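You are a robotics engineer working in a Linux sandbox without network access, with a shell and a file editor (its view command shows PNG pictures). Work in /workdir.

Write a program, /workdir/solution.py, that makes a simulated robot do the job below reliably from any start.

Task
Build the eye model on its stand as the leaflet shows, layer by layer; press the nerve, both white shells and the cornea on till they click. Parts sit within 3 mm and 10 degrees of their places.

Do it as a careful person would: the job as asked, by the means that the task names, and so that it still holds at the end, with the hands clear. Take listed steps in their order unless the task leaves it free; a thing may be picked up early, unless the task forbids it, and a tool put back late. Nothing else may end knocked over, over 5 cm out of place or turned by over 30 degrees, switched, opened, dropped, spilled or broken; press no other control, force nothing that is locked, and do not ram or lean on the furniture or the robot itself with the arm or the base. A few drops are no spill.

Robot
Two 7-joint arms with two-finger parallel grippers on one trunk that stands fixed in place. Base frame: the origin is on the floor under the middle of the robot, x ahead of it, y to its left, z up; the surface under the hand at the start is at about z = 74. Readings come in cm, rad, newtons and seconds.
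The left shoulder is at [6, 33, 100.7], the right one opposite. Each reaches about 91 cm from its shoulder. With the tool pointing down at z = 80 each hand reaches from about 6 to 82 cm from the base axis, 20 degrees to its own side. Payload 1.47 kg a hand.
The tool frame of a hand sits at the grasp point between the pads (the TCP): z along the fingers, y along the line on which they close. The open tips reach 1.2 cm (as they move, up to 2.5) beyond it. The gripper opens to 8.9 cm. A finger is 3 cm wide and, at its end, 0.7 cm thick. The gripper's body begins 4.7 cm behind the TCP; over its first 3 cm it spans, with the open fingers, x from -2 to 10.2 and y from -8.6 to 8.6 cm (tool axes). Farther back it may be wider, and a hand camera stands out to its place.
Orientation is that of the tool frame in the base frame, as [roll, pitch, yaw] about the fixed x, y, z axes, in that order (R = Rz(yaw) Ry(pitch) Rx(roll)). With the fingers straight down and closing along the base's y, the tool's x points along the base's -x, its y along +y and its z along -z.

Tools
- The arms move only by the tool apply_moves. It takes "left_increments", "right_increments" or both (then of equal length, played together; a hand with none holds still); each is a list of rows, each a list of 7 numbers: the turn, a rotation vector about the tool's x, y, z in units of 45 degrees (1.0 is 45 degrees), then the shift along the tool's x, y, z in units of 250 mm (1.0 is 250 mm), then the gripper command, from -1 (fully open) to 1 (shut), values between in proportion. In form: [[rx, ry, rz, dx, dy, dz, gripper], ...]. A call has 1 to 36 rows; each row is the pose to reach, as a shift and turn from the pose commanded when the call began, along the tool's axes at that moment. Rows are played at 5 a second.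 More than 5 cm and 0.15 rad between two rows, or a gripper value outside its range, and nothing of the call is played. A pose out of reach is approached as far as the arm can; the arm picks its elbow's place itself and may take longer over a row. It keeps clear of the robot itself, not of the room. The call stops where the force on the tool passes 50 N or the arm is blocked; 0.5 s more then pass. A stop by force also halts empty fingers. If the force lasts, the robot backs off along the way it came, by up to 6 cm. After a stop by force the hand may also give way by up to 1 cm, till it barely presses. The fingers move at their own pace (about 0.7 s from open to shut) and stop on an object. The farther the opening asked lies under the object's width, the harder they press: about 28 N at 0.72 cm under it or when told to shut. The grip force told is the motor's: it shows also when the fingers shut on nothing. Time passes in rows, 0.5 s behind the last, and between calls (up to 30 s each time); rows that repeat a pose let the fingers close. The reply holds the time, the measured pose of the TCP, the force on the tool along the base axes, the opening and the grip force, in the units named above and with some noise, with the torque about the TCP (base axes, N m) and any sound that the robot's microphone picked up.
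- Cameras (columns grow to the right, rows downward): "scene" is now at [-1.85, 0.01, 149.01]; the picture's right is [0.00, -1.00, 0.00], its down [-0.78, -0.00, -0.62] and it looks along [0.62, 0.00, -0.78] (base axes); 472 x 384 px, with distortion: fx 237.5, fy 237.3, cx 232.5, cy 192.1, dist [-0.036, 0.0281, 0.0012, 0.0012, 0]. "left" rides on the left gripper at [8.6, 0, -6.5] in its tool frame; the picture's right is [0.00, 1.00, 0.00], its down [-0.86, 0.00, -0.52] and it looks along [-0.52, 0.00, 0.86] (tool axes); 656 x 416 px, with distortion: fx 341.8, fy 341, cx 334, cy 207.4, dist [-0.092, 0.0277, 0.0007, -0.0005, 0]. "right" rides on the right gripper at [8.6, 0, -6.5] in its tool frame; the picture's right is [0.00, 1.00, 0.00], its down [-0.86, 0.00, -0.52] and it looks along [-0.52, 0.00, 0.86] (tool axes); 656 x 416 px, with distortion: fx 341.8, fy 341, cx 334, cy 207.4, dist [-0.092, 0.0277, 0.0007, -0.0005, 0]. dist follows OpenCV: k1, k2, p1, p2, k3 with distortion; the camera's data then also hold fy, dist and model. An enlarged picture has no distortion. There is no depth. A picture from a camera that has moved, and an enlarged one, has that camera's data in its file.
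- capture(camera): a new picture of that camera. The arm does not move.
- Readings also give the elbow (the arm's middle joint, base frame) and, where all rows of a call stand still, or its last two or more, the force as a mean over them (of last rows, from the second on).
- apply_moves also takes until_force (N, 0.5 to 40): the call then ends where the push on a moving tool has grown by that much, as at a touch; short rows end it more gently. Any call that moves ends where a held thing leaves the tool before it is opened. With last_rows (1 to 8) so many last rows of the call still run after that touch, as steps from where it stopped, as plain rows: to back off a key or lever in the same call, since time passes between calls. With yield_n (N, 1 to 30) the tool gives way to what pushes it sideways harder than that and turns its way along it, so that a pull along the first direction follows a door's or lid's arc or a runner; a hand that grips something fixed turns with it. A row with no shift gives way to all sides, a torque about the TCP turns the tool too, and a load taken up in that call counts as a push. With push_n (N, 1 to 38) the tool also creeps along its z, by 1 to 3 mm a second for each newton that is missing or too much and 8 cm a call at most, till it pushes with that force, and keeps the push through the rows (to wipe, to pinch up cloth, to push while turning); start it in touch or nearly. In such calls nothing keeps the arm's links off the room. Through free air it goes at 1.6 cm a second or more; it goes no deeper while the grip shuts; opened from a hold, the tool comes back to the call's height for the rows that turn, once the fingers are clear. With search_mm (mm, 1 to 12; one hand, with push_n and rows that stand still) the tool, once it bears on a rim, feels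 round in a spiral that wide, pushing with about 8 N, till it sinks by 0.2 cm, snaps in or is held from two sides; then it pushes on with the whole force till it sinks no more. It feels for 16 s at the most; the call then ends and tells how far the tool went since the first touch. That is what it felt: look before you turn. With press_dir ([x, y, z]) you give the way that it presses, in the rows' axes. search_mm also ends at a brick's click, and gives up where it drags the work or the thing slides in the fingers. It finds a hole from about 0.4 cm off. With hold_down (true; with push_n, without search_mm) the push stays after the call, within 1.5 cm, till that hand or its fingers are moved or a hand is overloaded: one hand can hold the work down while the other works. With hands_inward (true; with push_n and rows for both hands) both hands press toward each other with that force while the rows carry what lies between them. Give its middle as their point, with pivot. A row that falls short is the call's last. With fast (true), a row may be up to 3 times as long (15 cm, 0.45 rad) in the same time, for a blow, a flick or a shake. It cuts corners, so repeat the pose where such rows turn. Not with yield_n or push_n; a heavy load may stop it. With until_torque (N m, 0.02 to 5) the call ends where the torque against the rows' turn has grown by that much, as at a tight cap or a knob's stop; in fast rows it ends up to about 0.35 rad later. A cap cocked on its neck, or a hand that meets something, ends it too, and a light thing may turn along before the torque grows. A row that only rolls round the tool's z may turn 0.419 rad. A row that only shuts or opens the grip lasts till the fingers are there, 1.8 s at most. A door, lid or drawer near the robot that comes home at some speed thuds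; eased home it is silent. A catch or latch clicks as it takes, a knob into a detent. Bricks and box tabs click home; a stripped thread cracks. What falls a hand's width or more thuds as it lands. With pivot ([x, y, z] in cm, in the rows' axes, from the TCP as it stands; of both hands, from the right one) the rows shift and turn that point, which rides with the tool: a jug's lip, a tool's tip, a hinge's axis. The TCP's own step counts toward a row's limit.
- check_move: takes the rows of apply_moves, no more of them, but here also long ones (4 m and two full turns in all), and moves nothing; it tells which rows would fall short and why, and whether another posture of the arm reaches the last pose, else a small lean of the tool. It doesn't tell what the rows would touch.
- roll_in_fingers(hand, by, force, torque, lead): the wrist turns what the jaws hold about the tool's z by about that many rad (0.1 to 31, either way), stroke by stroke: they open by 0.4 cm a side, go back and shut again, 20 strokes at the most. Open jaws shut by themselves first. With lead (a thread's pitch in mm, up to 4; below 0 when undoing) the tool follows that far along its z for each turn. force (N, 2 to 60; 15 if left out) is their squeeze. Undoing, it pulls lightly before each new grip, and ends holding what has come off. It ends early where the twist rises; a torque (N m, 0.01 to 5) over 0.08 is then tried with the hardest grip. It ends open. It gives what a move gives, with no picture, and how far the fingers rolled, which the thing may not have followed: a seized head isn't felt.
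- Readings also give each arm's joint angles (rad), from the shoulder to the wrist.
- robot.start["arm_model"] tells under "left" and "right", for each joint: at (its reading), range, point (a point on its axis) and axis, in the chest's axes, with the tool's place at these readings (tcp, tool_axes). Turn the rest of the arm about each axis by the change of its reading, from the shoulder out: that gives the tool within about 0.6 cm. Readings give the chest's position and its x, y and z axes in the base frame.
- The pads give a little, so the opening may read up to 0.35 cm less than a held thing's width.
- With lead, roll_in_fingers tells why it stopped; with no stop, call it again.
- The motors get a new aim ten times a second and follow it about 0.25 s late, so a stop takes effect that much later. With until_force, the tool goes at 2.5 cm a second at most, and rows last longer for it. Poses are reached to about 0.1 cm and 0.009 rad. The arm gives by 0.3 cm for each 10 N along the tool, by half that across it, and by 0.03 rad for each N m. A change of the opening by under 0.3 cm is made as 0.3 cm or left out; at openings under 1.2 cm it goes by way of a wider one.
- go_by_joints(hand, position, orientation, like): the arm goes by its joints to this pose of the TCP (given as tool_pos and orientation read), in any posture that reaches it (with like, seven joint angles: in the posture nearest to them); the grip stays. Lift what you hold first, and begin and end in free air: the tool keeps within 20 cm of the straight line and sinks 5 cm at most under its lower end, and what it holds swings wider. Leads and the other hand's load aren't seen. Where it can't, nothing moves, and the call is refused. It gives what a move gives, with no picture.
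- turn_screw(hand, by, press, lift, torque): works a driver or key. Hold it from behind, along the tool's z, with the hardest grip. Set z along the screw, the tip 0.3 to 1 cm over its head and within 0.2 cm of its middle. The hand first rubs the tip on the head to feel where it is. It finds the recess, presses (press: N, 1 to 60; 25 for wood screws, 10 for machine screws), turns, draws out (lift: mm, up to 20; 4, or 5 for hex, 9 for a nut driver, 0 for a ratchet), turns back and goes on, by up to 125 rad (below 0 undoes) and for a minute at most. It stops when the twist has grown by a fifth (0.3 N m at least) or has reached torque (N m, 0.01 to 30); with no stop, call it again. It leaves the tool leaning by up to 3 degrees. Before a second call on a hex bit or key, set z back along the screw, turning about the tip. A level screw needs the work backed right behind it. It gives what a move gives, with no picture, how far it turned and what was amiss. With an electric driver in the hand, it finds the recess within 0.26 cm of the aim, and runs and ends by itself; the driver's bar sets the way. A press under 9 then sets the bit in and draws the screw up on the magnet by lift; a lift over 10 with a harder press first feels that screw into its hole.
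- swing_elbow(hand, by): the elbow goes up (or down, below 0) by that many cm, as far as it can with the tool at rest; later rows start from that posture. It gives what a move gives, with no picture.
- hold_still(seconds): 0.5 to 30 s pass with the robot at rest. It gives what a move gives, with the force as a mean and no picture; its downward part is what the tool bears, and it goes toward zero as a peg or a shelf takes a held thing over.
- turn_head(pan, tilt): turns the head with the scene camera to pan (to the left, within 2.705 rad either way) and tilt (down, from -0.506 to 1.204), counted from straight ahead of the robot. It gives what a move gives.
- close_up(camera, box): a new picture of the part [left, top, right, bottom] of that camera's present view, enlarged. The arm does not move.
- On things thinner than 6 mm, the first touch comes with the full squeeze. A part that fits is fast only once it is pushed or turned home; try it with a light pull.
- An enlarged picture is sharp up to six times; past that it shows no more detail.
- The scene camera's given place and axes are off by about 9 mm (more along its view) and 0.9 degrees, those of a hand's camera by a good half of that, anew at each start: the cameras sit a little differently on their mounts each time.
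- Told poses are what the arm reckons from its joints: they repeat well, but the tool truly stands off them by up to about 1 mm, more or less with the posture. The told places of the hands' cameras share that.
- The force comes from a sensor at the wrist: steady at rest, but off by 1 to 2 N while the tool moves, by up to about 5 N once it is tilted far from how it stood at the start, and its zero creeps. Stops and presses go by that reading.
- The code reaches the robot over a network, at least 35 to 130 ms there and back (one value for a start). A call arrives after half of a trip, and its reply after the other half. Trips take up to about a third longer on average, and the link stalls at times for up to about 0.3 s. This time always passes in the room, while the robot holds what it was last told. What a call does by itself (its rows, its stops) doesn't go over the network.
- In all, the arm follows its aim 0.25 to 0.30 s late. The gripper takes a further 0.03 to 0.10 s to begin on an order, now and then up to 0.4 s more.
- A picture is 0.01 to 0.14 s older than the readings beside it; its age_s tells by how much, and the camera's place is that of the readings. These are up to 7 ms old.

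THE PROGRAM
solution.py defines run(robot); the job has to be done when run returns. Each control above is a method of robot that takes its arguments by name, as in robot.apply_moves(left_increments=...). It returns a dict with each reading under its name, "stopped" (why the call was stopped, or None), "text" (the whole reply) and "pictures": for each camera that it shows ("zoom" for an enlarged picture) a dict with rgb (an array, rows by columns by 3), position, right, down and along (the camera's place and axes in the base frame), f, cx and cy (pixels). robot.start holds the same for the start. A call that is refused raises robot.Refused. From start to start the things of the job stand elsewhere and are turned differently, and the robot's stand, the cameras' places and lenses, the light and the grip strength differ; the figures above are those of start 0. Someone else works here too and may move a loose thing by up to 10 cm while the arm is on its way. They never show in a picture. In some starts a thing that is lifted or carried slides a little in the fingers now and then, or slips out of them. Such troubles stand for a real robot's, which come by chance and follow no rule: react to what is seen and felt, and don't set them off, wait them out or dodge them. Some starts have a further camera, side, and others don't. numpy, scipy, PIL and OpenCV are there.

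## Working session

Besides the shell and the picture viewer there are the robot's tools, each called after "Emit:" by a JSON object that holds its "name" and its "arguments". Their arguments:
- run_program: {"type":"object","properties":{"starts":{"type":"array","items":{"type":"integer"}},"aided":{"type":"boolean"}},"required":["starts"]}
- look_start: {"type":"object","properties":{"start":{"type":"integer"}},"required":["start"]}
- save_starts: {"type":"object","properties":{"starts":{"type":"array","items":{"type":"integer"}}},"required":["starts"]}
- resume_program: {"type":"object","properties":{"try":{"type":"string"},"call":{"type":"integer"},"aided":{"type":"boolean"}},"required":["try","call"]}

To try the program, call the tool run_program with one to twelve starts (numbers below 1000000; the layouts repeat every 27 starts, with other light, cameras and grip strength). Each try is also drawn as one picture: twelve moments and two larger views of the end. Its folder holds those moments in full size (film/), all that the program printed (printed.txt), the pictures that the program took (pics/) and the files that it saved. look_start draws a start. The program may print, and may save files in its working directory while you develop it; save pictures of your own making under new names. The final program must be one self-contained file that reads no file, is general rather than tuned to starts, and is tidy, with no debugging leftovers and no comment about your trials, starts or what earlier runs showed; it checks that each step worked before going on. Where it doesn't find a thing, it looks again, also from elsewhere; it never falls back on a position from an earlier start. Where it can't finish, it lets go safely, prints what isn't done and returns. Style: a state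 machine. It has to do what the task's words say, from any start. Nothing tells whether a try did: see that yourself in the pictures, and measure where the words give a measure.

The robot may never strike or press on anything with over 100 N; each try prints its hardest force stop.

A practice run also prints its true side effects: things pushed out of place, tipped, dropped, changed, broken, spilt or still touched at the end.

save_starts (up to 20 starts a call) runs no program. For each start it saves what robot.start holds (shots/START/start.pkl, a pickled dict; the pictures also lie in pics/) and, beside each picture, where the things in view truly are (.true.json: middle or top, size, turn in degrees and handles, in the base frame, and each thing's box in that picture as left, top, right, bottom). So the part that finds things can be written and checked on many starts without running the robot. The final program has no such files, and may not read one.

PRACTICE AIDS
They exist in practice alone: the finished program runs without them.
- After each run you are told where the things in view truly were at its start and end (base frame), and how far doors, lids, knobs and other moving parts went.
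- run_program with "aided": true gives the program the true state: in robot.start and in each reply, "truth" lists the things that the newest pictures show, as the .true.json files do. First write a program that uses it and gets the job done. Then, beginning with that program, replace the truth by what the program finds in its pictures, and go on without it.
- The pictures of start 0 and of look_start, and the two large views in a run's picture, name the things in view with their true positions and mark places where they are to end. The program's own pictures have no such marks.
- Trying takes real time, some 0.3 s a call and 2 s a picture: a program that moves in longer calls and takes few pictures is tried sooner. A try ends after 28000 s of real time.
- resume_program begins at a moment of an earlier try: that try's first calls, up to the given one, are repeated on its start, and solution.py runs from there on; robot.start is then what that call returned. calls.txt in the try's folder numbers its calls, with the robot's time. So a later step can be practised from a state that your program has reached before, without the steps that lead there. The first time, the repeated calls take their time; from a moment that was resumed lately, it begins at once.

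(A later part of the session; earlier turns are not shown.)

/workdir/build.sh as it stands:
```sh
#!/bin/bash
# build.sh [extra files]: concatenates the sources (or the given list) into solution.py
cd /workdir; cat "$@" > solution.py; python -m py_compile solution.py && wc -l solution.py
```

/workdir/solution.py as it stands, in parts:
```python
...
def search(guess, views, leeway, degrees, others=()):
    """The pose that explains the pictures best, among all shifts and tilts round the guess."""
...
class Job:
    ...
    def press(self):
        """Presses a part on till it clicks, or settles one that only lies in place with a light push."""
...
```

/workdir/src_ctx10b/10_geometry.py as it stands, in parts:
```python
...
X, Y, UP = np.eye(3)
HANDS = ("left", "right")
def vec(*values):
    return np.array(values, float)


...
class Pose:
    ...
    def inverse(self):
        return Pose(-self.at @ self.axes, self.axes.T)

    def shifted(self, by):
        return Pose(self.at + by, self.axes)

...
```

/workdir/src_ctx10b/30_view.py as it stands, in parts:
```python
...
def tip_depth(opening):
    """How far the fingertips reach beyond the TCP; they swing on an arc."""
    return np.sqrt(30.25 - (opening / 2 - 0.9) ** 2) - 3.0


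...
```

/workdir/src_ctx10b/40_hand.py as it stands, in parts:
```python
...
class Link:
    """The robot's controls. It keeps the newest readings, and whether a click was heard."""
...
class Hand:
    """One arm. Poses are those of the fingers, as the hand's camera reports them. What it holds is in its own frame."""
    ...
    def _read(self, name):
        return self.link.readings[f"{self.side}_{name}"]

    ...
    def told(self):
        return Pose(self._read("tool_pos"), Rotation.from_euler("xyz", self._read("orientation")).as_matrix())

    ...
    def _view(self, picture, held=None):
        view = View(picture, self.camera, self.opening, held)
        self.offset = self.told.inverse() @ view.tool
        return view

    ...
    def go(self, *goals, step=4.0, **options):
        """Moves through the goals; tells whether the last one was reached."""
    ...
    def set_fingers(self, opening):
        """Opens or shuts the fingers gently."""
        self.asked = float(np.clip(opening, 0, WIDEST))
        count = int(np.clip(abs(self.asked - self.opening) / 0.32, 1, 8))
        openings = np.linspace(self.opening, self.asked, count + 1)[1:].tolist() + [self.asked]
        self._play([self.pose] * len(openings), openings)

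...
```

View /tmp/s.png

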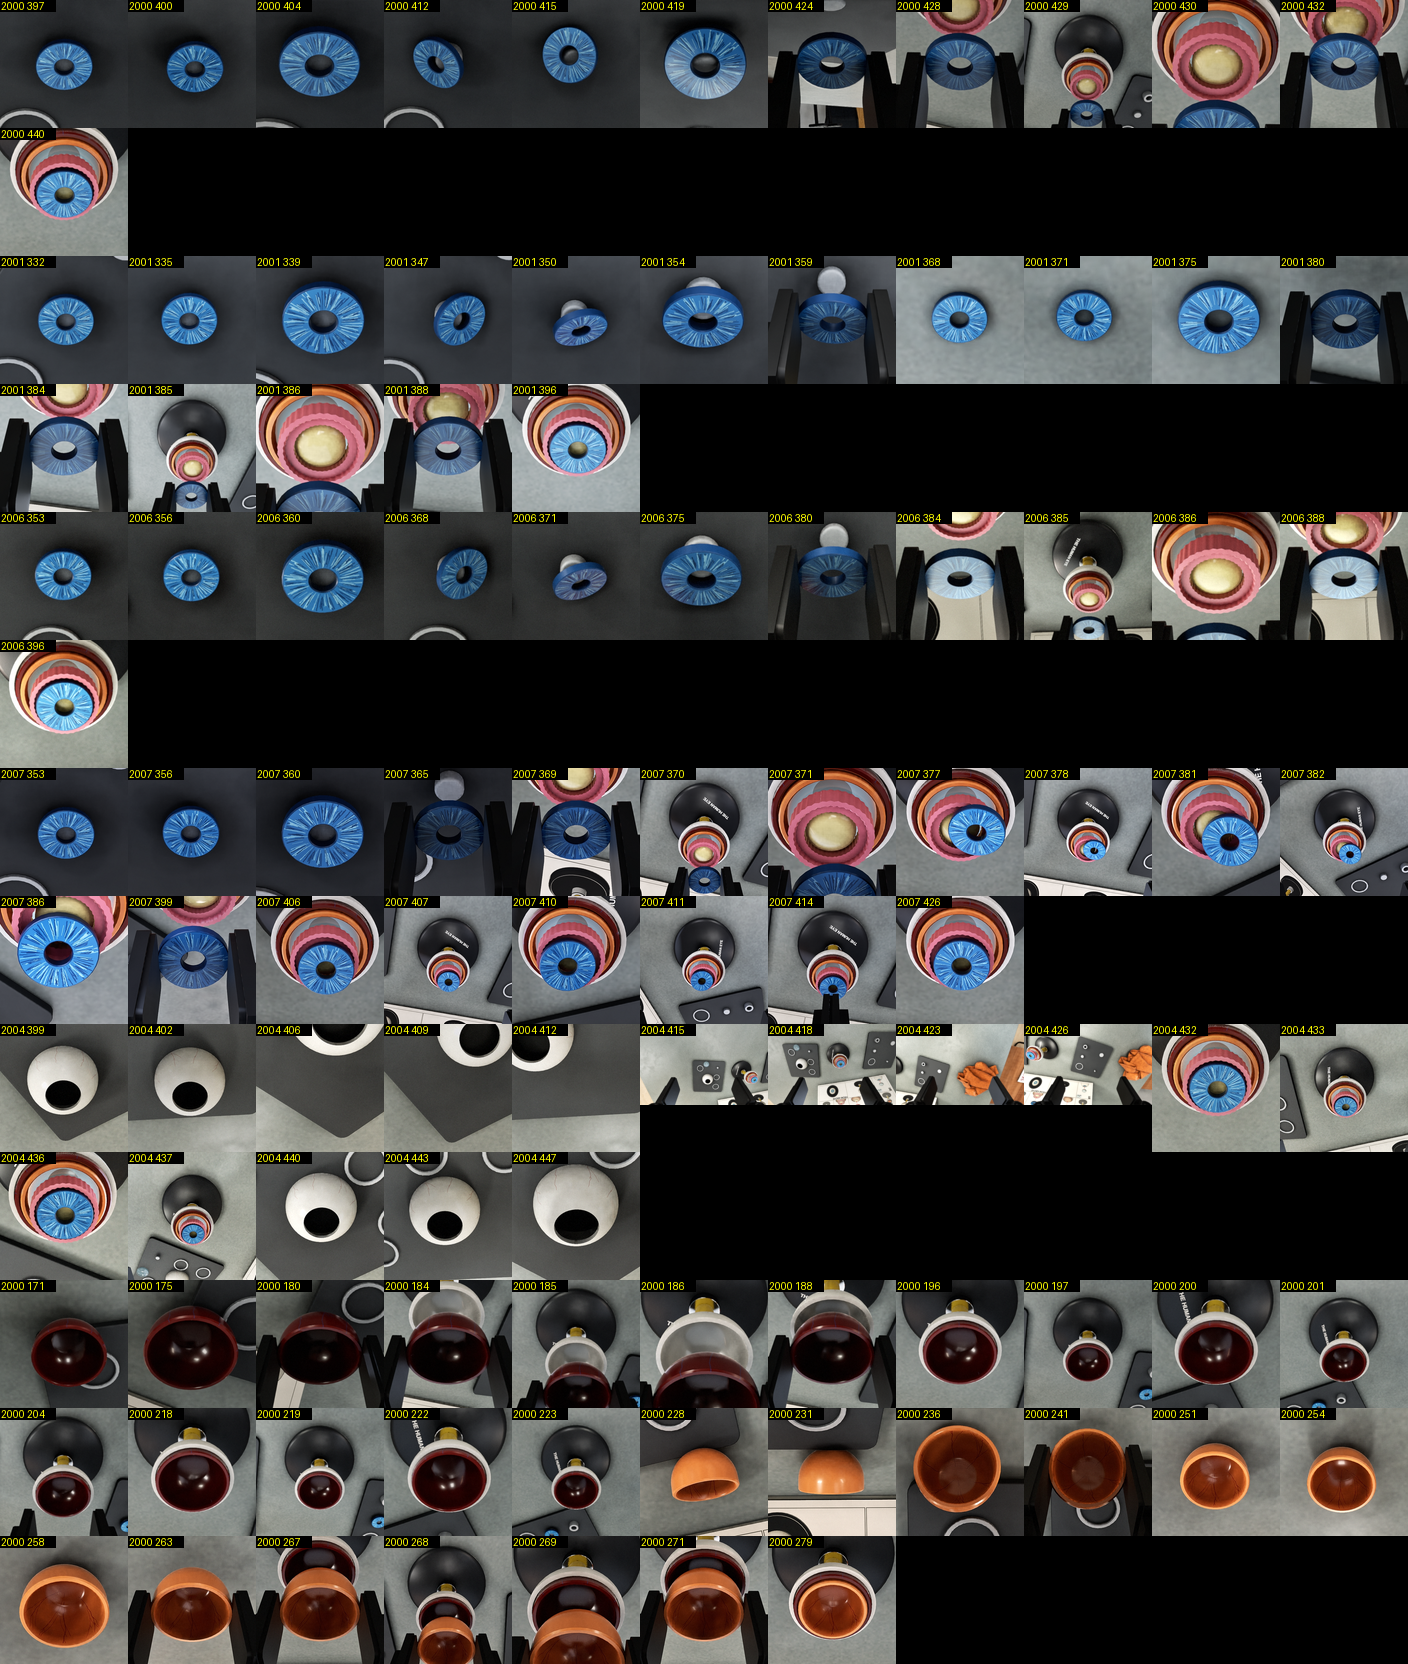

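```bash
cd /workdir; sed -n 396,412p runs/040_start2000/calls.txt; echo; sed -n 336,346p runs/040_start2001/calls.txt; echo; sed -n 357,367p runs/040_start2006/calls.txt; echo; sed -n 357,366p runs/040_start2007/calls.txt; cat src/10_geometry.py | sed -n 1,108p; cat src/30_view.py
```

```text
396 444.8 s apply_moves
397 444.8 s close_up
398 444.9 s check_move
399 447.1 s apply_moves
400 447.2 s close_up
401 448.1 s check_move
402 448.1 s check_move
403 450.3 s apply_moves
404 450.4 s close_up
405 451.3 s apply_moves
406 453.0 s apply_moves
407 455.8 s apply_moves
408 458.0 s apply_moves
409 459.2 s apply_moves
410 459.3 s check_move
411 460.9 s apply_moves
412 461.0 s close_up

336 369.8 s check_move
337 369.9 s check_move
338 372.9 s apply_moves
339 372.9 s close_up
340 374.4 s apply_moves
341 376.1 s apply_moves
342 378.8 s apply_moves
343 381.0 s apply_moves
344 382.2 s apply_moves
345 382.3 s check_move
346 383.6 s apply_moves

357 406.4 s check_move
358 406.5 s check_move
359 408.7 s apply_moves
360 408.8 s close_up
361 409.7 s apply_moves
362 411.6 s apply_moves
363 414.4 s apply_moves
364 416.6 s apply_moves
365 418.0 s apply_moves
366 418.1 s check_move
367 419.5 s apply_moves

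357 408.4 s check_move
358 408.4 s check_move
359 410.2 s apply_moves
360 410.3 s close_up
361 411.3 s apply_moves
362 413.1 s apply_moves
363 415.5 s apply_moves
364 416.5 s apply_moves
365 416.6 s close_up
366 416.8 s check_move
"""Builds the eye model on its stand.

The hand cameras find the stand and the parts by fitting their known shapes to the edges in the pictures.
A state machine (Job) then takes the parts in the leaflet's order. It measures each one from close by, picks it up,
measures it again in the fingers, lowers it into its seat, presses it till it clicks if it is one that does,
and looks at how it sits before it turns to the next.
"""

import collections
import copy
import functools
import heapq
import itertools

import cv2
import numpy as np
from numpy.lib.stride_tricks import sliding_window_view
from scipy.spatial.transform import Rotation

# ---------------------------------------------------------------- geometry (cm, base frame)

X, Y, UP = np.eye(3)
HANDS = ("left", "right")


def vec(*values):
    return np.array(values, float)


def norm(v):
    return float(np.linalg.norm(v))


def unit(v):
    return v / np.maximum(np.linalg.norm(v, axis=-1, keepdims=True), 1e-12)


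def rotation(rotvec):
    return cv2.Rodrigues(np.asarray(rotvec, float))[0]


def rotvec(matrix):
    return Rotation.from_matrix(matrix).as_rotvec()


def turn(axis, degrees):
    return rotation(unit(axis) * np.radians(degrees))


def angle(a, b):
    return float(np.degrees(np.arccos(np.clip(unit(a) @ unit(b), -1, 1))))


def square_to(v, axis):
    """The unit vector along what is left of v across the axis."""
    rest = v - axis * (v @ axis)
    if norm(rest) < 1e-6:
        rest = np.cross(axis, X if abs(axis[0]) < 0.9 else Y)
    return unit(rest)


def swing(a, b):
    """The least rotation that takes direction a to direction b."""
    return turn(np.cross(a, square_to(b, a)), angle(a, b))


def frame_on(axis, towards=X):
    """Axes (as columns) with z along the axis and x on the given side."""
    x = square_to(towards, axis)
    return np.column_stack([x, np.cross(axis, x), axis])


def level(v):
    return vec(v[0], v[1], 0)


def heading(v):
    return float(np.degrees(np.arctan2(v[1], v[0])))


def grid(*ranges):
    return np.stack(np.meshgrid(*ranges, indexing="ij"), -1)


class Pose:
    """A frame: its origin and its axes as columns. With @ it places points, frames and bodies."""

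    def __init__(self, at=(0, 0, 0), axes=np.eye(3)):
        self.at, self.axes = np.array(at, float), np.array(axes, float)

    def __matmul__(self, other):
        if isinstance(other, np.ndarray):
            return self.at + other @ self.axes.T
        return other.placed(self)

    def placed(self, frame):
        return Pose(frame @ self.at, frame.axes @ self.axes)

    def inverse(self):
        return Pose(-self.at @ self.axes, self.axes.T)

    def shifted(self, by):
        return Pose(self.at + by, self.axes)

    def turned(self, rotate, about):
        return Pose(about + rotate @ (self.at - about), rotate @ self.axes)


# ---------------------------------------------------------------- pictures

CAMERA = Pose((8.6, 0, -6.5), np.column_stack([Y, unit(vec(-0.8564, 0, -0.5163)), unit(vec(-0.5163, 0, 0.8564))]))
WIDEST = 8.88
PAD = 1.5  # half of a finger's width
GLASS_TINT = vec(-5.0, 3.5, 1.5)  # weights on log red, green and blue


def tip_depth(opening):
    """How far the fingertips reach beyond the TCP; they swing on an arc."""
    return np.sqrt(30.25 - (opening / 2 - 0.9) ** 2) - 3.0


def finger_thickness(behind_tip):
    return np.interp(behind_tip, (0, 1.0, 2.2, 3.8, 6.0), (0.7, 0.75, 1.35, 1.5, 3.5))


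class Camera:
    """Where a hand's camera sits in the frame of the fingers, and what it shows for the bare table."""

    def __init__(self):
        self.mount = CAMERA
        self.white = None
        self.calibrated = False


class View:
    """A picture, with the pose and the opening of the hand that took it, and what it holds in the way."""

    def __init__(self, picture, camera, opening, held=None):
        u, _, vt = np.linalg.svd(np.column_stack([picture["right"], picture["down"], picture["along"]]))
        self.tool = Pose(picture["position"], u @ vt) @ CAMERA.inverse()
        self.camera, self.opening, self.held, self.maps = camera, opening, held, {}
        self.focal = vec(picture["f"], picture.get("fy", picture["f"]))
        self.middle = vec(picture["cx"], picture["cy"])
        self.lens = picture.get("dist")
        self.image = cv2.GaussianBlur(picture["rgb"].astype(np.float32), (0, 0), 0.7) + 14
        self.size = vec(*self.image.shape[1::-1])

    @property
    def eye(self):
        return self.tool @ self.camera.mount.at

    def pixel_at(self, point):
        """The width of a pixel, in cm, at that point."""
        return norm(point - self.eye) / self.focal[0]

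    def project(self, points):
        seen = (self.tool @ self.camera.mount).inverse() @ points
        flat = np.clip(seen[..., :2] / np.maximum(seen[..., 2:], 0.1), -3, 3)
        if self.lens is not None:
            k1, k2, p1, p2 = self.lens[:4]
            r2, xy = (flat ** 2).sum(-1, keepdims=True), flat[..., :1] * flat[..., 1:]
            skew = 2 * xy * (p1, p2) + (r2 + 2 * flat ** 2) * (p2, p1)
            flat = flat * (1 + k1 * r2 + k2 * r2 ** 2) + skew
        return flat * self.focal + self.middle

    def sample(self, points):
        """The colours at a two-dimensional array of points."""
        pixels = self.project(points).astype(np.float32)
        return cv2.remap(self.image, pixels, None, cv2.INTER_LINEAR, borderMode=cv2.BORDER_REPLICATE)

    def frames(self, points):
        pixels = self.project(points)
        return ((pixels > 2) & (pixels < self.size - 3)).all(-1)

    def shows(self, points, margin=0.1):
        """Which points are in the picture and not behind a finger."""
        eye = self.camera.mount.at
        rays = self.tool.inverse() @ points - eye
        clear = self.frames(points)
        if self.held:
            clear &= np.linalg.norm(np.cross(unit(rays), self.held.centre - eye), axis=-1) > self.held.shape.reach
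        for x in np.linspace(-PAD - margin, PAD + margin, 7):
            part = (x - eye[0]) / np.minimum(rays[..., 0], -1e-6)
            out = np.abs(eye[1] + part * rays[..., 1]) - self.opening / 2
            behind = tip_depth(self.opening) - eye[2] - part * rays[..., 2]
            clear &= ~((part < 1) & (behind > -margin) & (out > -margin) & (out < finger_thickness(behind) + margin))
        return clear

    def find_edges(self, points, tangents, tinted, reach):
        """For each point of a model: the direction across its edge, how far off the picture has it, and how clearly."""
        across = unit(np.cross(tangents, points - self.eye))
        pixel = self.pixel_at(points.mean(0))
        reach = max(reach, 3 * pixel)
        steps = np.linspace(-reach, reach, 2 * int(min(reach / pixel, 16)) + 5)
        line = points[:, None] + steps[:, None] * across[:, None]
        side = tangents[:, None] * max(0.03, pixel)
        profile = sum(self.sample(line + k * side) for k in (-1, 0, 1))
        profile /= profile.mean(1, keepdims=True)
        rise = np.linalg.norm(profile[:, :-2] - profile[:, 2:], axis=2)
        if np.any(tinted):
            tint = cv2.GaussianBlur(np.log(profile) @ GLASS_TINT, (5, 1), 0.8)
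            rise[tinted] = np.maximum(tint[:, :-2] - tint[:, 2:], 0)[tinted]
        peaks = (rise[:, 1:-1] >= rise[:, 2:]) & (rise[:, 1:-1] > rise[:, :-2])
        merit = peaks * rise[:, 1:-1] * np.exp(-2 * (steps[2:-2] / reach) ** 2)
        best, each = merit.argmax(1), np.arange(len(points))
        before, top, after = (rise[each, best + k] for k in range(3))
        between = np.clip(0.5 * (before - after) / np.minimum(before - 2 * top + after, -1e-9), -1, 1)
        clearness = (merit.max(1) > 0) * top ** 2 / (top ** 2 + 0.07 ** 2)
        return across, steps[best + 2] + between * (steps[1] - steps[0]), clearness
```

```bash
cd /workdir && ls -la runs/*/dev.txt | awk '{print $9}' | tr '\n' ' '; echo; for d in runs/02[23]_start* runs/012_start*; do [ -f $d/dev.txt ] && { echo "== $d"; awk '/chosen iris/{p=1} /chosen front/{p=0} p' $d/dev.txt | grep -E 'inspect iris| grasp | shut | held |place |verify iris|SLIP' | awk '{$1="";print}' | cut -c1-150 | awk 'NR<=4'; }; done 2>/dev/null | head -150
```

```text
runs/006_start27/dev.txt runs/006_start28/dev.txt runs/007_start27/dev.txt runs/007_start29/dev.txt runs/008_start27/dev.txt runs/008_start28/dev.txt runs/009_start28/dev.txt runs/010_start27/dev.txt runs/010_start28/dev.txt runs/010_start30/dev.txt runs/010_start32/dev.txt runs/011_start27/dev.txt runs/011_start28/dev.txt runs/011_start29/dev.txt runs/011_start31/dev.txt runs/011_start33/dev.txt runs/011_start34/dev.txt runs/011_start36/dev.txt runs/011_start38/dev.txt runs/012_start28/dev.txt runs/012_start29/dev.txt runs/012_start35/dev.txt runs/012_start36/dev.txt runs/012_start37/dev.txt runs/012_start38/dev.txt runs/012_start39/dev.txt runs/012_start40/dev.txt runs/013_start54/dev.txt runs/013_start57/dev.txt runs/013_start58/dev.txt runs/013_start59/dev.txt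 runs/013_start60/dev.txt runs/013_start61/dev.txt runs/013_start65/dev.txt runs/013_start67/dev.txt runs/014_start81/dev.txt runs/014_start82/dev.txt runs/014_start84/dev.txt runs/014_start86/dev.txt runs/014_start88/dev.txt runs/014_start89/dev.txt runs/014_start92/dev.txt runs/014_start94/dev.txt runs/015_start59/dev.txt runs/016_start65/dev.txt runs/017_start54/dev.txt runs/018_start60/dev.txt runs/019_start60/dev.txt runs/020_start108/dev.txt runs/020_start110/dev.txt runs/020_start111/dev.txt runs/020_start112/dev.txt runs/020_start113/dev.txt runs/020_start114/dev.txt runs/020_start115/dev.txt runs/020_start117/dev.txt runs/020_start118/dev.txt runs/020_start120/dev.txt runs/021_start108/dev.txt runs/022_start135/dev.txt runs/022_start136/dev.txt runs/022_start137/dev.txt runs/022_start138/dev.txt runs/022_start139/dev.txt runs/022_start140/dev.txt runs/022_start141/dev.txt runs/022_start142/dev.txt runs/022_start143/dev.txt runs/022_start144/dev.txt runs/022_start145/dev.txt runs/022_start146/dev.txt runs/023_start147/dev.txt runs/023_start148/dev.txt runs/023_start162/dev.txt runs/023_start163/dev.txt runs/023_start164/dev.txt runs/023_start165/dev.txt runs/023_start166/dev.txt runs/023_start167/dev.txt runs/023_start168/dev.txt runs/023_start169/dev.txt runs/023_start170/dev.txt runs/023_start171/dev.txt runs/027_start1013/dev.txt runs/028_start1013/dev.txt runs/028_start1017/dev.txt runs/028_start1018/dev.txt runs/028_start1020/dev.txt runs/029_start1013/dev.txt runs/029_start1017/dev.txt runs/029_start1018/dev.txt runs/029_start1020/dev.txt runs/030_start1013/dev.txt runs/030_start1017/dev.txt runs/030_start1018/dev.txt runs/030_start1020/dev.txt runs/031_start1018/dev.txt runs/032_start1018/dev.txt runs/033_start1013/dev.txt runs/033_start1017/dev.txt runs/033_start1020/dev.txt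 runs/033_start1021/dev.txt runs/034_start1013/dev.txt runs/034_start1020/dev.txt runs/034_start1022/dev.txt runs/034_start1023/dev.txt runs/035_start1013/dev.txt runs/035_start1022/dev.txt runs/035_start1023/dev.txt runs/036_start1013/dev.txt runs/036_start1022/dev.txt runs/036_start1023/dev.txt runs/037_start1018/dev.txt runs/037_start1020/dev.txt runs/037_start1023/dev.txt runs/038_start1018/dev.txt runs/039_start1023/dev.txt 
== runs/022_start135
 #410 inspect iris [0.01 -0.03 1.00] 0.84 0.84 at [57.2 13.9 75.9] t2 err [0.01 -0.01 0.14] tilt 0
 #413 grasp 2.51 [0.00 0.00 2.33] [0.00 -0.00 -1.00] [-0.01 0.03 -1.00] 51.21 4.20 [0.15 0.46 0.23 1.89 -0.17 0.82 -2.13]
 #417 shut [-0.04 0.06 -0.04] 2.85 26.90 [0.20 0.20 -0.10]
 #419 held [0.03 -0.01 2.28] [-0.01 0.03 -1.00] along -0.03 0.84 0.84 2.85
== runs/022_start136
 #337 inspect iris [-0.01 -0.04 1.00] 0.83 0.83 at [61.9 11.4 75.8] t2 err [-0.14 -0.08 -0.03] tilt 0
 #340 grasp 3.15 [0.00 -0.00 2.33] [-0.00 -0.00 -1.00] [0.01 0.04 -1.00] 52.21 4.20 [0.09 0.64 0.36 1.64 -0.33 0.93 -2.03]
 #344 shut [-0.07 0.06 -0.03] 2.76 27.70 [0.30 0.00 0.00]
 #346 held [0.01 -0.01 2.31] [-0.03 0.03 -1.00] along -0.02 0.84 0.84 2.76
== runs/022_start137
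 #415 inspect iris [0.01 -0.00 1.00] 0.87 0.87 at [57.6 25.8 75.9] t1 err [0.00 0.00 0.12] tilt 0
 #418 grasp 2.21 [0.00 0.00 2.33] [0.00 -0.00 -1.00] [-0.01 0.00 -1.00] 38.01 4.20 [0.01 0.38 0.13 2.01 -0.07 0.77 -2.44]
 #422 shut [-0.02 0.00 0.02] 2.76 27.60 [0.00 0.00 0.00]
 #424 held [-0.01 0.01 2.33] [0.01 0.01 -1.00] along -0.04 0.88 0.88 2.76
== runs/022_start138
 #324 inspect iris [-0.03 -0.03 1.00] 0.85 0.84 at [66.3 13.3 75.9] t2 err [-0.04 0.08 0.11] tilt 0
 #327 grasp 2.36 [0.00 0.00 2.33] [-0.00 -0.00 -1.00] [0.03 0.03 -1.00] 49.04 4.20 [0.46 0.71 -0.17 1.47 0.09 0.95 -2.34]
 #331 shut [0.04 -0.02 0.02] 2.84 27.20 [0.10 -0.40 0.60]
 #333 held [0.10 0.01 2.32] [-0.04 0.01 -1.00] along -0.08 0.90 0.90 2.84
== runs/022_start139
 #337 inspect iris [-0.00 -0.03 1.00] 0.85 0.85 at [63.0 6.4 75.9] t2 err [0.09 0.08 0.12] tilt 0
 #340 grasp 2.50 [0.00 -0.00 2.33] [-0.00 -0.00 -1.00] [0.00 0.03 -1.00] 40.77 4.20 [0.34 0.70 0.15 1.48 -0.15 0.98 -2.34]
 #344 shut [-0.01 0.02 0.03] 2.76 23.40 [0.00 0.40 0.30]
 #346 held [0.07 0.01 2.36] [-0.01 0.03 -1.00] along -0.06 0.92 0.92 2.76
== runs/022_start140
 #439 inspect iris [0.01 -0.03 1.00] 0.85 0.84 at [55.7 21.7 75.9] t2 err [-0.00 -0.09 0.11] tilt 0
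 #442 grasp 2.44 [0.00 -0.00 2.33] [0.00 0.00 -1.00] [-0.01 0.03 -1.00] 43.73 4.20 [0.15 0.35 0.08 2.05 -0.08 0.76 -2.33]
 #446 shut [-0.03 -0.01 0.11] 1.72 0.10 [-0.40 0.10 0.40]
 #454 inspect iris [-0.22 0.47 0.85] 0.90 0.85 at [55.5 22.3 75.8] t31 err [0.06 -0.05 0.12] tilt 31
== runs/022_start141
 #429 inspect iris [-0.01 -0.04 1.00] 0.82 0.82 at [61.8 8.5 75.8] t2 err [-0.14 -0.11 0.03] tilt 0
 #432 grasp 4.67 [0.00 -0.00 2.33] [-0.00 0.00 -1.00] [0.01 0.04 -1.00] 39.70 4.20 [0.22 0.66 0.26 1.58 -0.24 0.94 -2.31]
 #436 shut [0.03 -0.03 -0.03] 1.72 0.10 [-0.60 0.10 0.10]
 #444 inspect iris [-0.15 0.52 0.84] 0.87 0.83 at [61.6 9.0 75.8] t33 err [-0.10 -0.10 0.09] tilt 33
== runs/022_start142
 #368 inspect iris [-0.00 -0.00 1.00] 0.86 0.86 at [65.6 6.9 75.8] t0 err [-0.09 0.09 0.03] tilt 0
 #371 grasp 7.14 [0.01 -0.00 2.33] [-0.17 0.00 -0.98] [0.17 0.05 -0.98] 41.47 4.20 [0.37 0.67 0.10 1.57 -0.26 0.78 -2.27]
 #375 shut [0.02 -0.03 0.02] 2.73 26.70 [0.10 0.00 0.00]
 #377 held [0.11 0.01 2.33] [-0.18 0.00 -0.98] along -0.07 0.92 0.92 2.73
== runs/022_start143
 #345 inspect iris [-0.02 -0.04 1.00] 0.83 0.82 at [60.0 9.4 75.9] t2 err [-0.05 -0.11 0.11] tilt 0
 #348 grasp 2.53 [-0.00 -0.00 2.33] [-0.00 0.00 -1.00] [0.02 0.04 -1.00] 39.66 4.20 [0.44 0.57 -0.01 1.70 -0.04 0.86 -2.43]
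 #352 shut [-0.03 -0.05 -0.02] 1.72 0.00 [0.10 0.10 0.20]
 #360 inspect iris [-0.17 0.44 0.88] 0.87 0.83 at [59.8 10.0 75.7] t28 err [-0.10 -0.18 0.15] tilt 28
== runs/022_start144
 #418 inspect iris [-0.00 -0.03 1.00] 0.85 0.85 at [62.0 22.0 75.9] t2 err [0.04 0.10 0.09] tilt 0
 #421 grasp 2.28 [0.00 -0.00 2.33] [-0.00 0.00 -1.00] [0.00 0.03 -1.00] 41.83 4.20 [0.35 0.52 -0.16 1.80 0.07 0.83 -2.46]
 #425 shut [0.03 -0.05 -0.07] 2.79 27.00 [-0.10 -0.20 0.10]
 #427 held [-0.05 0.02 2.24] [0.01 0.02 -1.00] along 0.02 0.81 0.81 2.79
== runs/022_start145
 #370 inspect iris [-0.00 -0.03 1.00] 0.85 0.85 at [55.0 23.0 75.8] t2 err [-0.04 0.07 0.04] tilt 0
 #373 grasp 2.44 [0.00 0.00 2.33] [0.00 -0.00 -1.00] [0.00 0.03 -1.00] 42.66 4.20 [0.15 0.32 0.07 2.10 -0.09 0.73 -2.34]
 #377 shut [0.02 -0.03 -0.04] 2.80 27.30 [0.00 -0.10 0.00]
 #379 held [0.02 0.00 2.26] [-0.02 0.03 -1.00] along -0.04 0.88 0.88 2.80
== runs/022_start146
 #350 inspect iris [0.00 -0.03 1.00] 0.85 0.85 at [55.7 17.2 75.9] t2 err [0.00 -0.01 0.06] tilt 0
 #353 grasp 2.46 [-0.00 0.00 2.33] [-0.00 0.00 -1.00] [-0.00 0.03 -1.00] 48.54 4.20 [0.23 0.38 0.09 2.00 -0.09 0.77 -2.24]
 #357 shut [0.01 -0.04 -0.08] 2.83 27.40 [0.10 -0.10 -0.20]
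 #359 held [0.05 0.00 2.25] [-0.01 0.02 -1.00] along -0.05 0.90 0.90 2.83
== runs/023_start147
 #355 inspect iris [-0.00 -0.00 1.00] 0.86 0.86 at [53.6 27.2 75.8] t0 err [0.03 0.19 0.05] tilt 0
 #358 grasp 2.10 [0.00 0.00 2.33] [-0.00 -0.00 -1.00] [0.00 0.00 -1.00] 37.04 4.20 [-0.21 0.27 0.34 2.19 -0.13 0.70 -2.40]
 #362 shut [0.00 0.02 -0.04] 2.80 26.50 [-0.20 -0.80 0.30]
 #364 held [0.04 0.00 2.28] [-0.01 -0.00 -1.00] along -0.07 0.90 0.90 2.80
== runs/023_start148
 #377 inspect iris [0.00 -0.04 1.00] 0.86 0.86 at [67.2 16.6 75.9] t2 err [-0.03 -0.04 0.08] tilt 0
 #380 grasp 2.46 [0.00 -0.00 2.33] [-0.00 0.00 -1.00] [-0.00 0.04 -1.00] 45.93 4.20 [0.37 0.73 -0.13 1.43 0.05 0.99 -2.37]
 #384 shut [0.03 -0.03 0.02] 1.76 0.10 [-0.10 -0.10 -0.10]
 #392 inspect iris [-0.24 0.41 0.88] 0.91 0.87 at [66.8 17.2 75.7] t28 err [0.01 -0.04 0.15] tilt 28
== runs/023_start162
 #356 inspect iris [-0.00 -0.04 1.00] 0.86 0.86 at [57.2 13.9 75.9] t2 err [-0.01 -0.01 0.11] tilt 0
 #359 grasp 2.56 [0.00 0.00 2.33] [-0.00 0.00 -1.00] [0.00 0.04 -1.00] 51.51 4.20 [0.45 0.45 -0.08 1.90 -0.01 0.80 -2.24]
 #363 shut [0.00 0.01 0.05] 1.77 0.00 [0.10 0.10 0.30]
 #371 inspect iris [-0.30 0.42 0.86] 0.89 0.85 at [56.8 14.4 75.8] t31 err [0.03 -0.03 0.13] tilt 31
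== runs/023_start163
 #355 inspect iris [-0.01 -0.04 1.00] 0.85 0.85 at [61.9 11.5 75.8] t2 err [-0.08 0.03 0.01] tilt 0
 #358 grasp 2.95 [0.00 0.00 2.33] [-0.00 0.00 -1.00] [0.01 0.04 -1.00] 52.10 4.20 [0.01 0.66 0.46 1.63 -0.39 0.95 -2.00]
 #362 shut [0.05 -0.13 0.32] 2.00 0.00 [-0.60 -0.10 0.10]
 #370 inspect iris [-0.27 0.45 0.85] 0.90 0.85 at [61.6 12.0 75.8] t32 err [-0.09 0.04 0.06] tilt 32
== runs/023_start164
 #399 inspect iris [-0.00 -0.01 1.00] 0.84 0.84 at [57.6 25.8 75.8] t0 err [0.00 0.03 -0.01] tilt 0
 #402 grasp 2.18 [0.00 0.00 2.33] [-0.00 0.00 -1.00] [0.00 0.01 -1.00] 38.17 4.20 [-0.03 0.37 0.18 2.03 -0.11 0.75 -2.41]
 #406 shut [0.02 0.01 -0.03] 2.73 26.10 [0.10 -0.10 0.20]
 #408 held [0.03 0.01 2.30] [-0.00 0.01 -1.00] along -0.09 0.90 0.90 2.73
== runs/023_start165
 #404 inspect iris [-0.00 -0.04 1.00] 0.85 0.85 at [66.3 13.1 75.8] t2 err [0.01 -0.06 0.03] tilt 0
 #407 grasp 2.48 [0.00 -0.00 2.33] [0.00 0.00 -1.00] [0.00 0.04 -1.00] 49.11 4.20 [0.45 0.74 -0.17 1.43 0.09 0.99 -2.34]
 #411 shut [-0.02 -0.05 -0.02] 2.84 27.10 [-0.10 0.00 0.20]
 #413 held [-0.01 0.01 2.30] [-0.02 0.04 -1.00] along -0.09 0.91 0.91 2.84
== runs/023_start166
 #335 inspect iris [0.00 -0.03 1.00] 0.85 0.84 at [62.9 6.5 75.9] t1 err [-0.02 0.20 0.06] tilt 0
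 #338 grasp 2.45 [-0.00 -0.00 2.33] [0.00 -0.00 -1.00] [-0.00 0.03 -1.00] 40.54 4.20 [0.54 0.71 -0.12 1.47 0.07 0.99 -2.48]
 #342 shut [0.04 -0.01 0.01] 2.75 26.60 [0.00 0.00 0.00]
 #344 held [0.09 0.02 2.32] [-0.00 0.02 -1.00] along -0.05 0.89 0.89 2.75
== runs/023_start167
 #356 inspect iris [-0.00 -0.00 1.00] 0.87 0.87 at [55.7 21.9 75.8] t0 err [-0.03 0.10 0.05] tilt 0
 #359 grasp 2.06 [0.00 0.00 2.33] [-0.00 -0.00 -1.00] [0.00 0.00 -1.00] 42.66 4.20 [0.12 0.34 0.11 2.07 -0.05 0.73 -2.37]
 #363 shut [0.08 0.00 0.02] 2.39 0.10 [1.00 0.30 1.00]
 #364 SLIPPED [55.54 21.86 78.29] 1.80
== runs/023_start168
 #469 inspect iris [-0.00 -0.02 1.00] 0.84 0.83 at [61.9 8.4 75.8] t1 err [-0.05 -0.14 0.04] tilt 0
 #472 grasp 4.69 [0.00 0.00 2.33] [-0.09 -0.00 -1.00] [0.08 0.04 -1.00] 40.73 4.20 [0.21 0.61 0.28 1.68 -0.31 0.83 -2.25]
 #476 shut [0.01 0.09 -0.02] 2.75 27.90 [0.00 0.10 0.00]
 #478 held [0.12 0.00 2.24] [-0.11 0.02 -0.99] along -0.10 0.93 0.76 2.75
== runs/023_start169
 #377 inspect iris [-0.00 -0.03 1.00] 0.85 0.85 at [65.7 6.8 75.9] t2 err [-0.04 0.03 0.11] tilt 0
 #380 grasp 7.43 [0.01 0.00 2.33] [-0.17 -0.00 -0.98] [0.17 0.08 -0.98] 42.03 4.20 [0.30 0.70 0.20 1.54 -0.37 0.83 -2.19]
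 #384 shut [-0.05 -0.02 -0.01] 2.73 26.60 [-0.10 -0.30 0.50]
 #386 held [-0.02 0.02 2.36] [-0.18 0.03 -0.98] along 0.00 0.91 0.91 2.73
== runs/023_start170
 #354 inspect iris [0.01 -0.19 0.98] 0.85 0.83 at [60.1 9.0 75.8] t11 err [-0.06 -0.01 0.03] tilt 11
 #357 grasp 4.45 [0.00 0.00 2.33] [0.00 -0.00 -1.00] [-0.01 0.19 -0.98] 47.42 4.20 [0.48 0.68 0.01 1.50 -0.19 1.08 -2.22]
 #361 shut [0.02 -0.05 0.02] 2.72 27.00 [0.40 0.10 0.10]
 #363 held [0.07 0.01 2.33] [-0.01 -0.00 -1.00] along -0.07 0.89 0.89 2.72
== runs/023_start171
 #441 inspect iris [0.01 -0.02 1.00] 0.87 0.86 at [62.1 21.9 75.9] t1 err [0.07 -0.02 0.12] tilt 0
 #444 grasp 2.28 [0.00 -0.00 2.33] [0.00 0.00 -1.00] [-0.01 0.02 -1.00] 41.77 4.20 [0.27 0.52 -0.07 1.78 0.03 0.86 -2.44]
 #448 shut [0.06 -0.05 0.02] 2.79 27.00 [-0.10 -0.40 -0.20]
 #450 held [-0.00 0.02 2.34] [0.01 0.02 -1.00] along 0.00 0.76 0.76 2.79
== runs/012_start28
== runs/012_start29
== runs/012_start35
== runs/012_start36
== runs/012_start37
== runs/012_start38
== runs/012_start39
== runs/012_start40
```

```bash
cd /workdir && cat > exp/irisgrip.py <<'EOF'


def run(robot):
    np.set_printoptions(suppress=True, linewidth=200, precision=2)
    link = Link(robot)
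    hands = [Hand(link, s) for s in HANDS]
    hand = min(hands, key=lambda h: h.told.at[2])
    def truth():
        r = robot.capture(camera=hand.side)
        hand._view(r["pictures"][hand.side])
        t = [t for t in r.get("truth") or [] if t["name"] == "iris disc"]
        return (np.array(t[0]["centre"]), t[0]["tilt"]) if t else (None, None)
    c, tilt = truth()
    p0 = hand.pose
    hand.asked = 4.16
    def tips(p, w=2.756):
        return [(p @ vec(0, s * w / 2, tip_depth(w)))[2] for s in (-1, 1)]
    print("iris", c, tilt, "in hand", p0.inverse() @ c, "tips", np.array(tips(p0)), "z", p0.axes[:, 2])
    for dz, dy in PLAN:
        p = p0.shifted(UP * dz + p0.axes[:, 1] * dy)
        hand.go(p, step=0.3)
        rest = hand.force
        t0 = np.array(tips(hand.pose))
        hand.set_fingers(1.756)
        o, f, st = hand.opening, hand._read("finger_force"), hand.stopped
        df = hand.force - rest
        hand.set_fingers(4.16)
        c, tilt = truth()
        print(dz, dy, "tips", t0, "open %.2f f %.0f" % (o, f), df, str(st)[:40], c, tilt)
        if o < 2.4:
            break
PLAN = [(-0.25, 0), (-0.25, 0.15), (-0.25, -0.15), (-0.15, 0), (-0.15, 0.15), (-0.15, -0.15), (-0.08, 0), (-0.08, 0.15), (-0.08, -0.15), (0, 0), (0, 0.15), (0, -0.15), (0.08, 0), (0.15, 0), (0.22, 0)]
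EOF
./build.sh src/10*.py src/20*.py src/30*.py src/40*.py exp/irisgrip.py; grep -n "Camera\|View(" src/40_hand.py | head
```

```text
652 solution.py
41:        self.camera, self.offset, self.asked, self.held, self.stopped = Camera(), Pose(), WIDEST, None, None
67:        view = View(picture, self.camera, self.opening, held)
76:        view = View(self.start["pictures"][self.side], self.camera, self.opening)
```

Emit:
{"name": "resume_program", "arguments": {"try": "040_start2000", "call": 406, "aided": true}}

```text
start 2000: the program ran to its end; ended at 499 s after 37 calls; force stops 0; side effects: none; picture: runs/041_start2000/film.png
truly, at the start (base frame, cm): model stand middle [48.7, 11.5, 75.2], turned 87.0 degrees; choroid cup middle [65.8, 23.6, 76.2], turned 81.0 degrees; retina cup middle [67.2, -1.2, 75.7], turned -164.0 degrees; vitreous body middle [56.2, -2.2, 76.2], turned -90.0 degrees; model lens middle [50.5, -2.2, 76.0], turned -90.0 degrees; ciliary ring middle [49.5, 33.4, 75.3], turned 125.0 degrees; iris disc middle [57.6, 25.8, 75.8], turned -81.0 degrees; optic nerve middle [55.6, 29.5, 75.6], turned 169.0 degrees; back sclera shell middle [59.8, 37.5, 76.5], turned 171.0 degrees; front sclera shell middle [60.2, -15.5, 76.1], turned 92.0 degrees; cornea middle [53.5, -8.4, 75.5], turned 40.0 degrees; left model board middle [57.9, 30.4, 74.9], turned -81.0 degrees; orange t-shirt middle [55.2, 58.7, 76.8], its own corners (two of the hem, then the upper outer ends) [[48.9, 60.5, 74.2], [51.7, 51.8, 74.2], [54.8, 49.1, 74.1], [50.8, 66.9, 74.1]], the middle of its top edge [65.1, 56.6, 74.2], 20% lying open; right model board middle [56.7, -6.7, 74.8], turned -90.0 degrees
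truly, at the end (base frame, cm): model stand middle [48.7, 11.5, 75.2], turned 87.0 degrees; choroid cup middle [48.7, 11.5, 81.8], turned 71.0 degrees; retina cup middle [48.7, 11.5, 82.1], turned -3.0 degrees; vitreous body middle [48.7, 11.5, 82.4], turned -76.0 degrees; ciliary ring middle [48.7, 11.5, 84.2], turned 115.0 degrees; iris disc middle [57.8, 25.2, 75.7], turned -83.0 degrees; optic nerve middle [48.7, 11.5, 77.7], turned -139.0 degrees; back sclera shell middle [48.7, 11.5, 81.1], turned 146.0 degrees; front sclera shell middle [60.2, -15.5, 76.1], turned 92.0 degrees; left model board middle [57.9, 30.4, 74.9], turned -81.0 degrees; eye model leaflet middle [83.4, 6.0, 87.3], turned -89.0 degrees; right model board middle [56.7, -6.7, 74.8], turned -90.0 degrees; orange t-shirt middle [55.2, 58.7, 76.8], its own corners (two of the hem, then the upper outer ends) [[48.9, 60.5, 74.2], [51.7, 51.8, 74.2], [54.8, 49.1, 74.1], [50.8, 66.9, 74.1]], the middle of its top edge [65.1, 56.6, 74.2], 20% lying open
iris [57.6 25.8 75.8] 0 in hand [ 0.01 -0.02  2.47] tips [75.8  75.78] z [ 0.01 -0.01 -1.  ]
-0.25 0 tips [75.56 75.54] open 2.73 f 26 [0.  0.1 0. ] None [57.6 25.8 75.8] 0
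-0.25 0.15 tips [75.61 75.58] open 2.73 f 27 [-0.1  0.1  0.1] None [57.5 25.8 75.8] 0
-0.25 -0.15 tips [75.59 75.56] open 2.73 f 27 [ 0.  -0.1  0.2] None [57.6 25.7 75.8] 0
-0.15 0 tips [75.69 75.66] open 2.69 f 27 [ 0.1 -0.1  0. ] None [57.6 25.7 75.8] 0
-0.15 0.15 tips [75.6  75.58] open 2.69 f 27 [ 0.1 -0.1  0.2] None [57.5 25.9 75.8] 0
-0.15 -0.15 tips [75.66 75.65] open 2.69 f 27 [0.1 0.1 0.1] None [57.6 25.7 75.8] 0
-0.08 0 tips [75.78 75.76] open 2.69 f 27 [0.2 0.3 0.4] None [57.6 25.8 75.8] 0
-0.08 0.15 tips [75.76 75.74] open 2.69 f 27 [-0.2  0.  -0.1] None [57.5 25.9 75.8] 0
-0.08 -0.15 tips [75.78 75.76] open 1.96 f 0 [-0.1 -0.1  0.1] stopped in row 6 (left hand): the held t [57.8 25.2 75.7] 30
```

```bash
cd /workdir && cp final_v2.py solution.py; python - <<'EOF'
import glob,re,collections
W={'nerve':1.58,'back':5.9,'choroid':5.2,'retina':4.59,'vitreous':4.0,'lens':2.11,'ring':3.46,'iris':2.756,'front':5.91,'cornea':2.914}
tot=collections.Counter(); miss=collections.defaultdict(list); slips=collections.defaultdict(list); ops=collections.defaultdict(list); press=collections.Counter(); repick=collections.Counter()
for f in sorted(glob.glob('runs/02[23]_start*/dev.txt')+glob.glob('runs/012_start*/dev.txt')):
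    part=None; last=None
    for l in open(f):
        w=l.split()
        if len(w)<3: continue
        if w[2]=='inspect': part=w[3]
        if w[2]=='shut':
            m=re.search(r'\] ([\d.]+) ([\d.]+) \[',l); o,ff=map(float,m.groups()); tot[part]+=1
            if ff<5: miss[part].append((f[5:17],o))
            else: ops[part].append(o)
        if w[2]=='SLIPPED': slips[part].append((f[5:17],last))
        if w[2]=='>':
            if w[3]=='press': press[part]+=1
            if w[3]=='pick' and last=='verify': repick[part]+=1
            last=w[3]
import numpy as np
for p in tot: print(p,tot[p],'open %.2f..%.2f'%(min(ops[p]),max(ops[p])),'miss',miss[p],'slips',slips[p],'press',press[p],'repick',repick[p])
EOF
for d in runs/02[23]_start*; do awk '/chosen iris/{p=1} /chosen front/{p=0} p' $d/dev.txt | grep -E ' place | lowered |verify iris' | awk '{$1="";$2="";print}' | cut -c1-100 | awk '/place/{printf "h=%s ",$3} /lowered/{printf "low %s %s | ", $4,$8} /verify/{printf "%s", $0}'; echo; done
```

```text
nerve 65 open 1.51..1.57 miss [] slips [] press 29 repick 0
back 32 open 5.75..5.89 miss [] slips [] press 32 repick 0
choroid 36 open 5.12..5.25 miss [('022_start135', 4.19), ('022_start144', 4.2)] slips [('022_start140', 'recover'), ('022_start140', 'recover')] press 1 repick 0
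retina 37 open 4.47..4.56 miss [('023_start163', 3.64)] slips [] press 1 repick 0
vitreous 32 open 3.67..3.84 miss [] slips [] press 1 repick 0
lens 32 open 2.04..2.09 miss [] slips [] press 2 repick 0
ring 32 open 3.36..3.49 miss [] slips [] press 2 repick 0
iris 43 open 2.71..2.85 miss [('012_start36/', 1.72), ('022_start140', 1.72), ('022_start141', 1.72), ('022_start143', 1.72), ('023_start148', 1.76), ('023_start162', 1.77), ('023_start163', 2.0), ('023_start167', 2.39)] slips [('023_start167', 'recover')] press 4 repick 0
front 33 open 5.71..5.81 miss [] slips [('022_start142', 'recover')] press 32 repick 0
cornea 33 open 2.85..2.89 miss [] slips [] press 31 repick 0
h=0.32 low 0.03] False |   verify iris [-0.05 -0.09 0.24] 0.85 0.81 0.81 at [50.6 -2.9 85.0] t1 err [-0.06 -0.08 0.30] tilt 0  verify iris [0.00 -0.07 0.12] 0.23 0.79 0.79 at [50.7 -2.9 84.9] t0 err [-0.05 0.04 0.16] tilt 0
h=0.33 low -0.02] False |   verify iris [0.01 -0.10 0.29] 4.92 0.87 0.86 at [64.6 -2.8 84.9] t5 err [-0.20 -0.11 0.07] tilt 6  verify iris [-0.09 -0.11 0.23] 4.65 0.86 0.86 at [64.5 -2.8 84.8] t5 err [-0.19 -0.11 0.00] tilt 5
h=0.24 low -0.01] False |   verify iris [0.18 0.01 0.09] 0.79 0.80 0.80 at [48.9 11.5 84.9] t1 err [0.01 0.04 0.16] tilt 0
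h=0.30 low 0.00] False |   verify iris [-0.00 0.11 0.05] 1.44 0.81 0.81 at [60.4 -2.0 84.9] t1 err [-0.07 0.10 0.18] tilt 0
h=0.26 low 0.02] False |   verify iris [0.02 -0.05 0.08] 0.09 0.83 0.83 at [55.3 -8.4 84.9] t0 err [0.12 0.08 0.19] tilt 0
h=0.37 low 0.03] False |   verify iris [-0.05 -0.06 0.10] 1.54 0.79 0.79 at [47.9 6.8 84.8] t2 err [-0.05 -0.18 0.15] tilt 0
h=0.26 low -0.03] False |   verify iris [0.05 0.01 -0.02] 0.42 0.85 0.85 at [60.9 -9.3 84.7] t0 err [-0.18 -0.05 -0.00] tilt 0
h=0.41 low -0.10] False |   verify iris [0.10 0.06 -0.01] 0.18 0.84 0.84 at [66.7 -6.7 84.7] t0 err [-0.12 0.07 -0.03] tilt 0
h=0.63 low -0.07] False |   verify iris [-0.01 -0.04 0.13] 1.07 0.80 0.79 at [58.1 -7.7 84.9] t1 err [-0.19 -0.15 0.21] tilt 0
h=0.35 low -0.02] False |   verify iris [-0.08 0.03 0.12] 1.78 0.81 0.81 at [62.9 6.9 84.9] t2 err [-0.09 -0.00 0.18] tilt 0
h=0.37 low -0.05] False |   verify iris [0.02 -0.02 0.08] 1.03 0.80 0.80 at [51.8 8.1 84.9] t1 err [-0.05 -0.02 0.15] tilt 0
h=0.37 low -0.04] False |   verify iris [-0.01 0.06 0.09] 1.39 0.80 0.80 at [56.2 2.2 84.9] t1 err [-0.04 -0.10 0.15] tilt 0
h=0.30 low 0.07] False |   verify iris [0.04 0.00 0.04] 0.92 0.80 0.80 at [48.4 13.4 84.8] t1 err [0.00 0.11 0.11] tilt 0
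h=0.53 low -0.01] False |   verify iris [0.05 -0.03 0.10] 1.13 0.79 0.79 at [62.2 2.8 84.9] t1 err [-0.03 -0.13 0.15] tilt 0
h=0.64 h=0.63 low 0.05] False |   verify iris [-0.01 -0.05 0.10] 1.62 0.80 0.79 at [50.6 -2.9 84.9] t2 err [-0.02 -0.01 0.20] tilt 0
h=0.34 low 0.08] False |   verify iris [-0.00 -0.06 0.05] 0.69 0.85 0.85 at [64.5 -2.7 84.7] t1 err [-0.16 0.04 0.03] tilt 0
h=0.28 low -0.10] False |   verify iris [-0.03 0.02 0.08] 0.34 0.80 0.80 at [48.7 11.5 84.8] t0 err [-0.03 0.00 0.12] tilt 0
h=0.32 low -0.04] False |   verify iris [0.01 -0.03 0.10] 1.33 0.79 0.79 at [60.5 -2.4 84.8] t1 err [-0.03 -0.15 0.14] tilt 0
h=0.28 low 0.03] False |   verify iris [0.02 -0.09 0.08] 0.64 0.75 0.75 at [55.2 -8.3 84.8] t1 err [0.02 0.20 0.10] tilt 0
h=0.32 low 0.08] False |   verify iris [-0.12 -0.01 0.09] 1.64 0.83 0.83 at [47.8 7.1 84.8] t2 err [-0.08 0.10 0.12] tilt 0
h=0.45 low 0.02] False |   verify iris [0.08 -0.03 0.04] 0.54 0.84 0.84 at [61.0 -9.4 84.8] t1 err [-0.17 -0.12 0.10] tilt 0
h=0.46 low -0.07] False |   verify iris [0.11 0.01 0.02] 0.05 0.80 0.80 at [66.7 -6.8 84.7] t0 err [-0.07 0.03 0.05] tilt 0
h=0.24 low -0.05] False |   verify iris [-0.06 0.11 0.04] 1.60 0.81 0.81 at [58.0 -7.4 84.8] t2 err [-0.16 -0.13 0.12] tilt 0
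h=0.28 low 0.01] False |   verify iris [0.10 -0.02 -0.02] 0.44 0.81 0.81 at [63.1 6.7 84.8] t0 err [-0.04 -0.05 0.14] tilt 0
```

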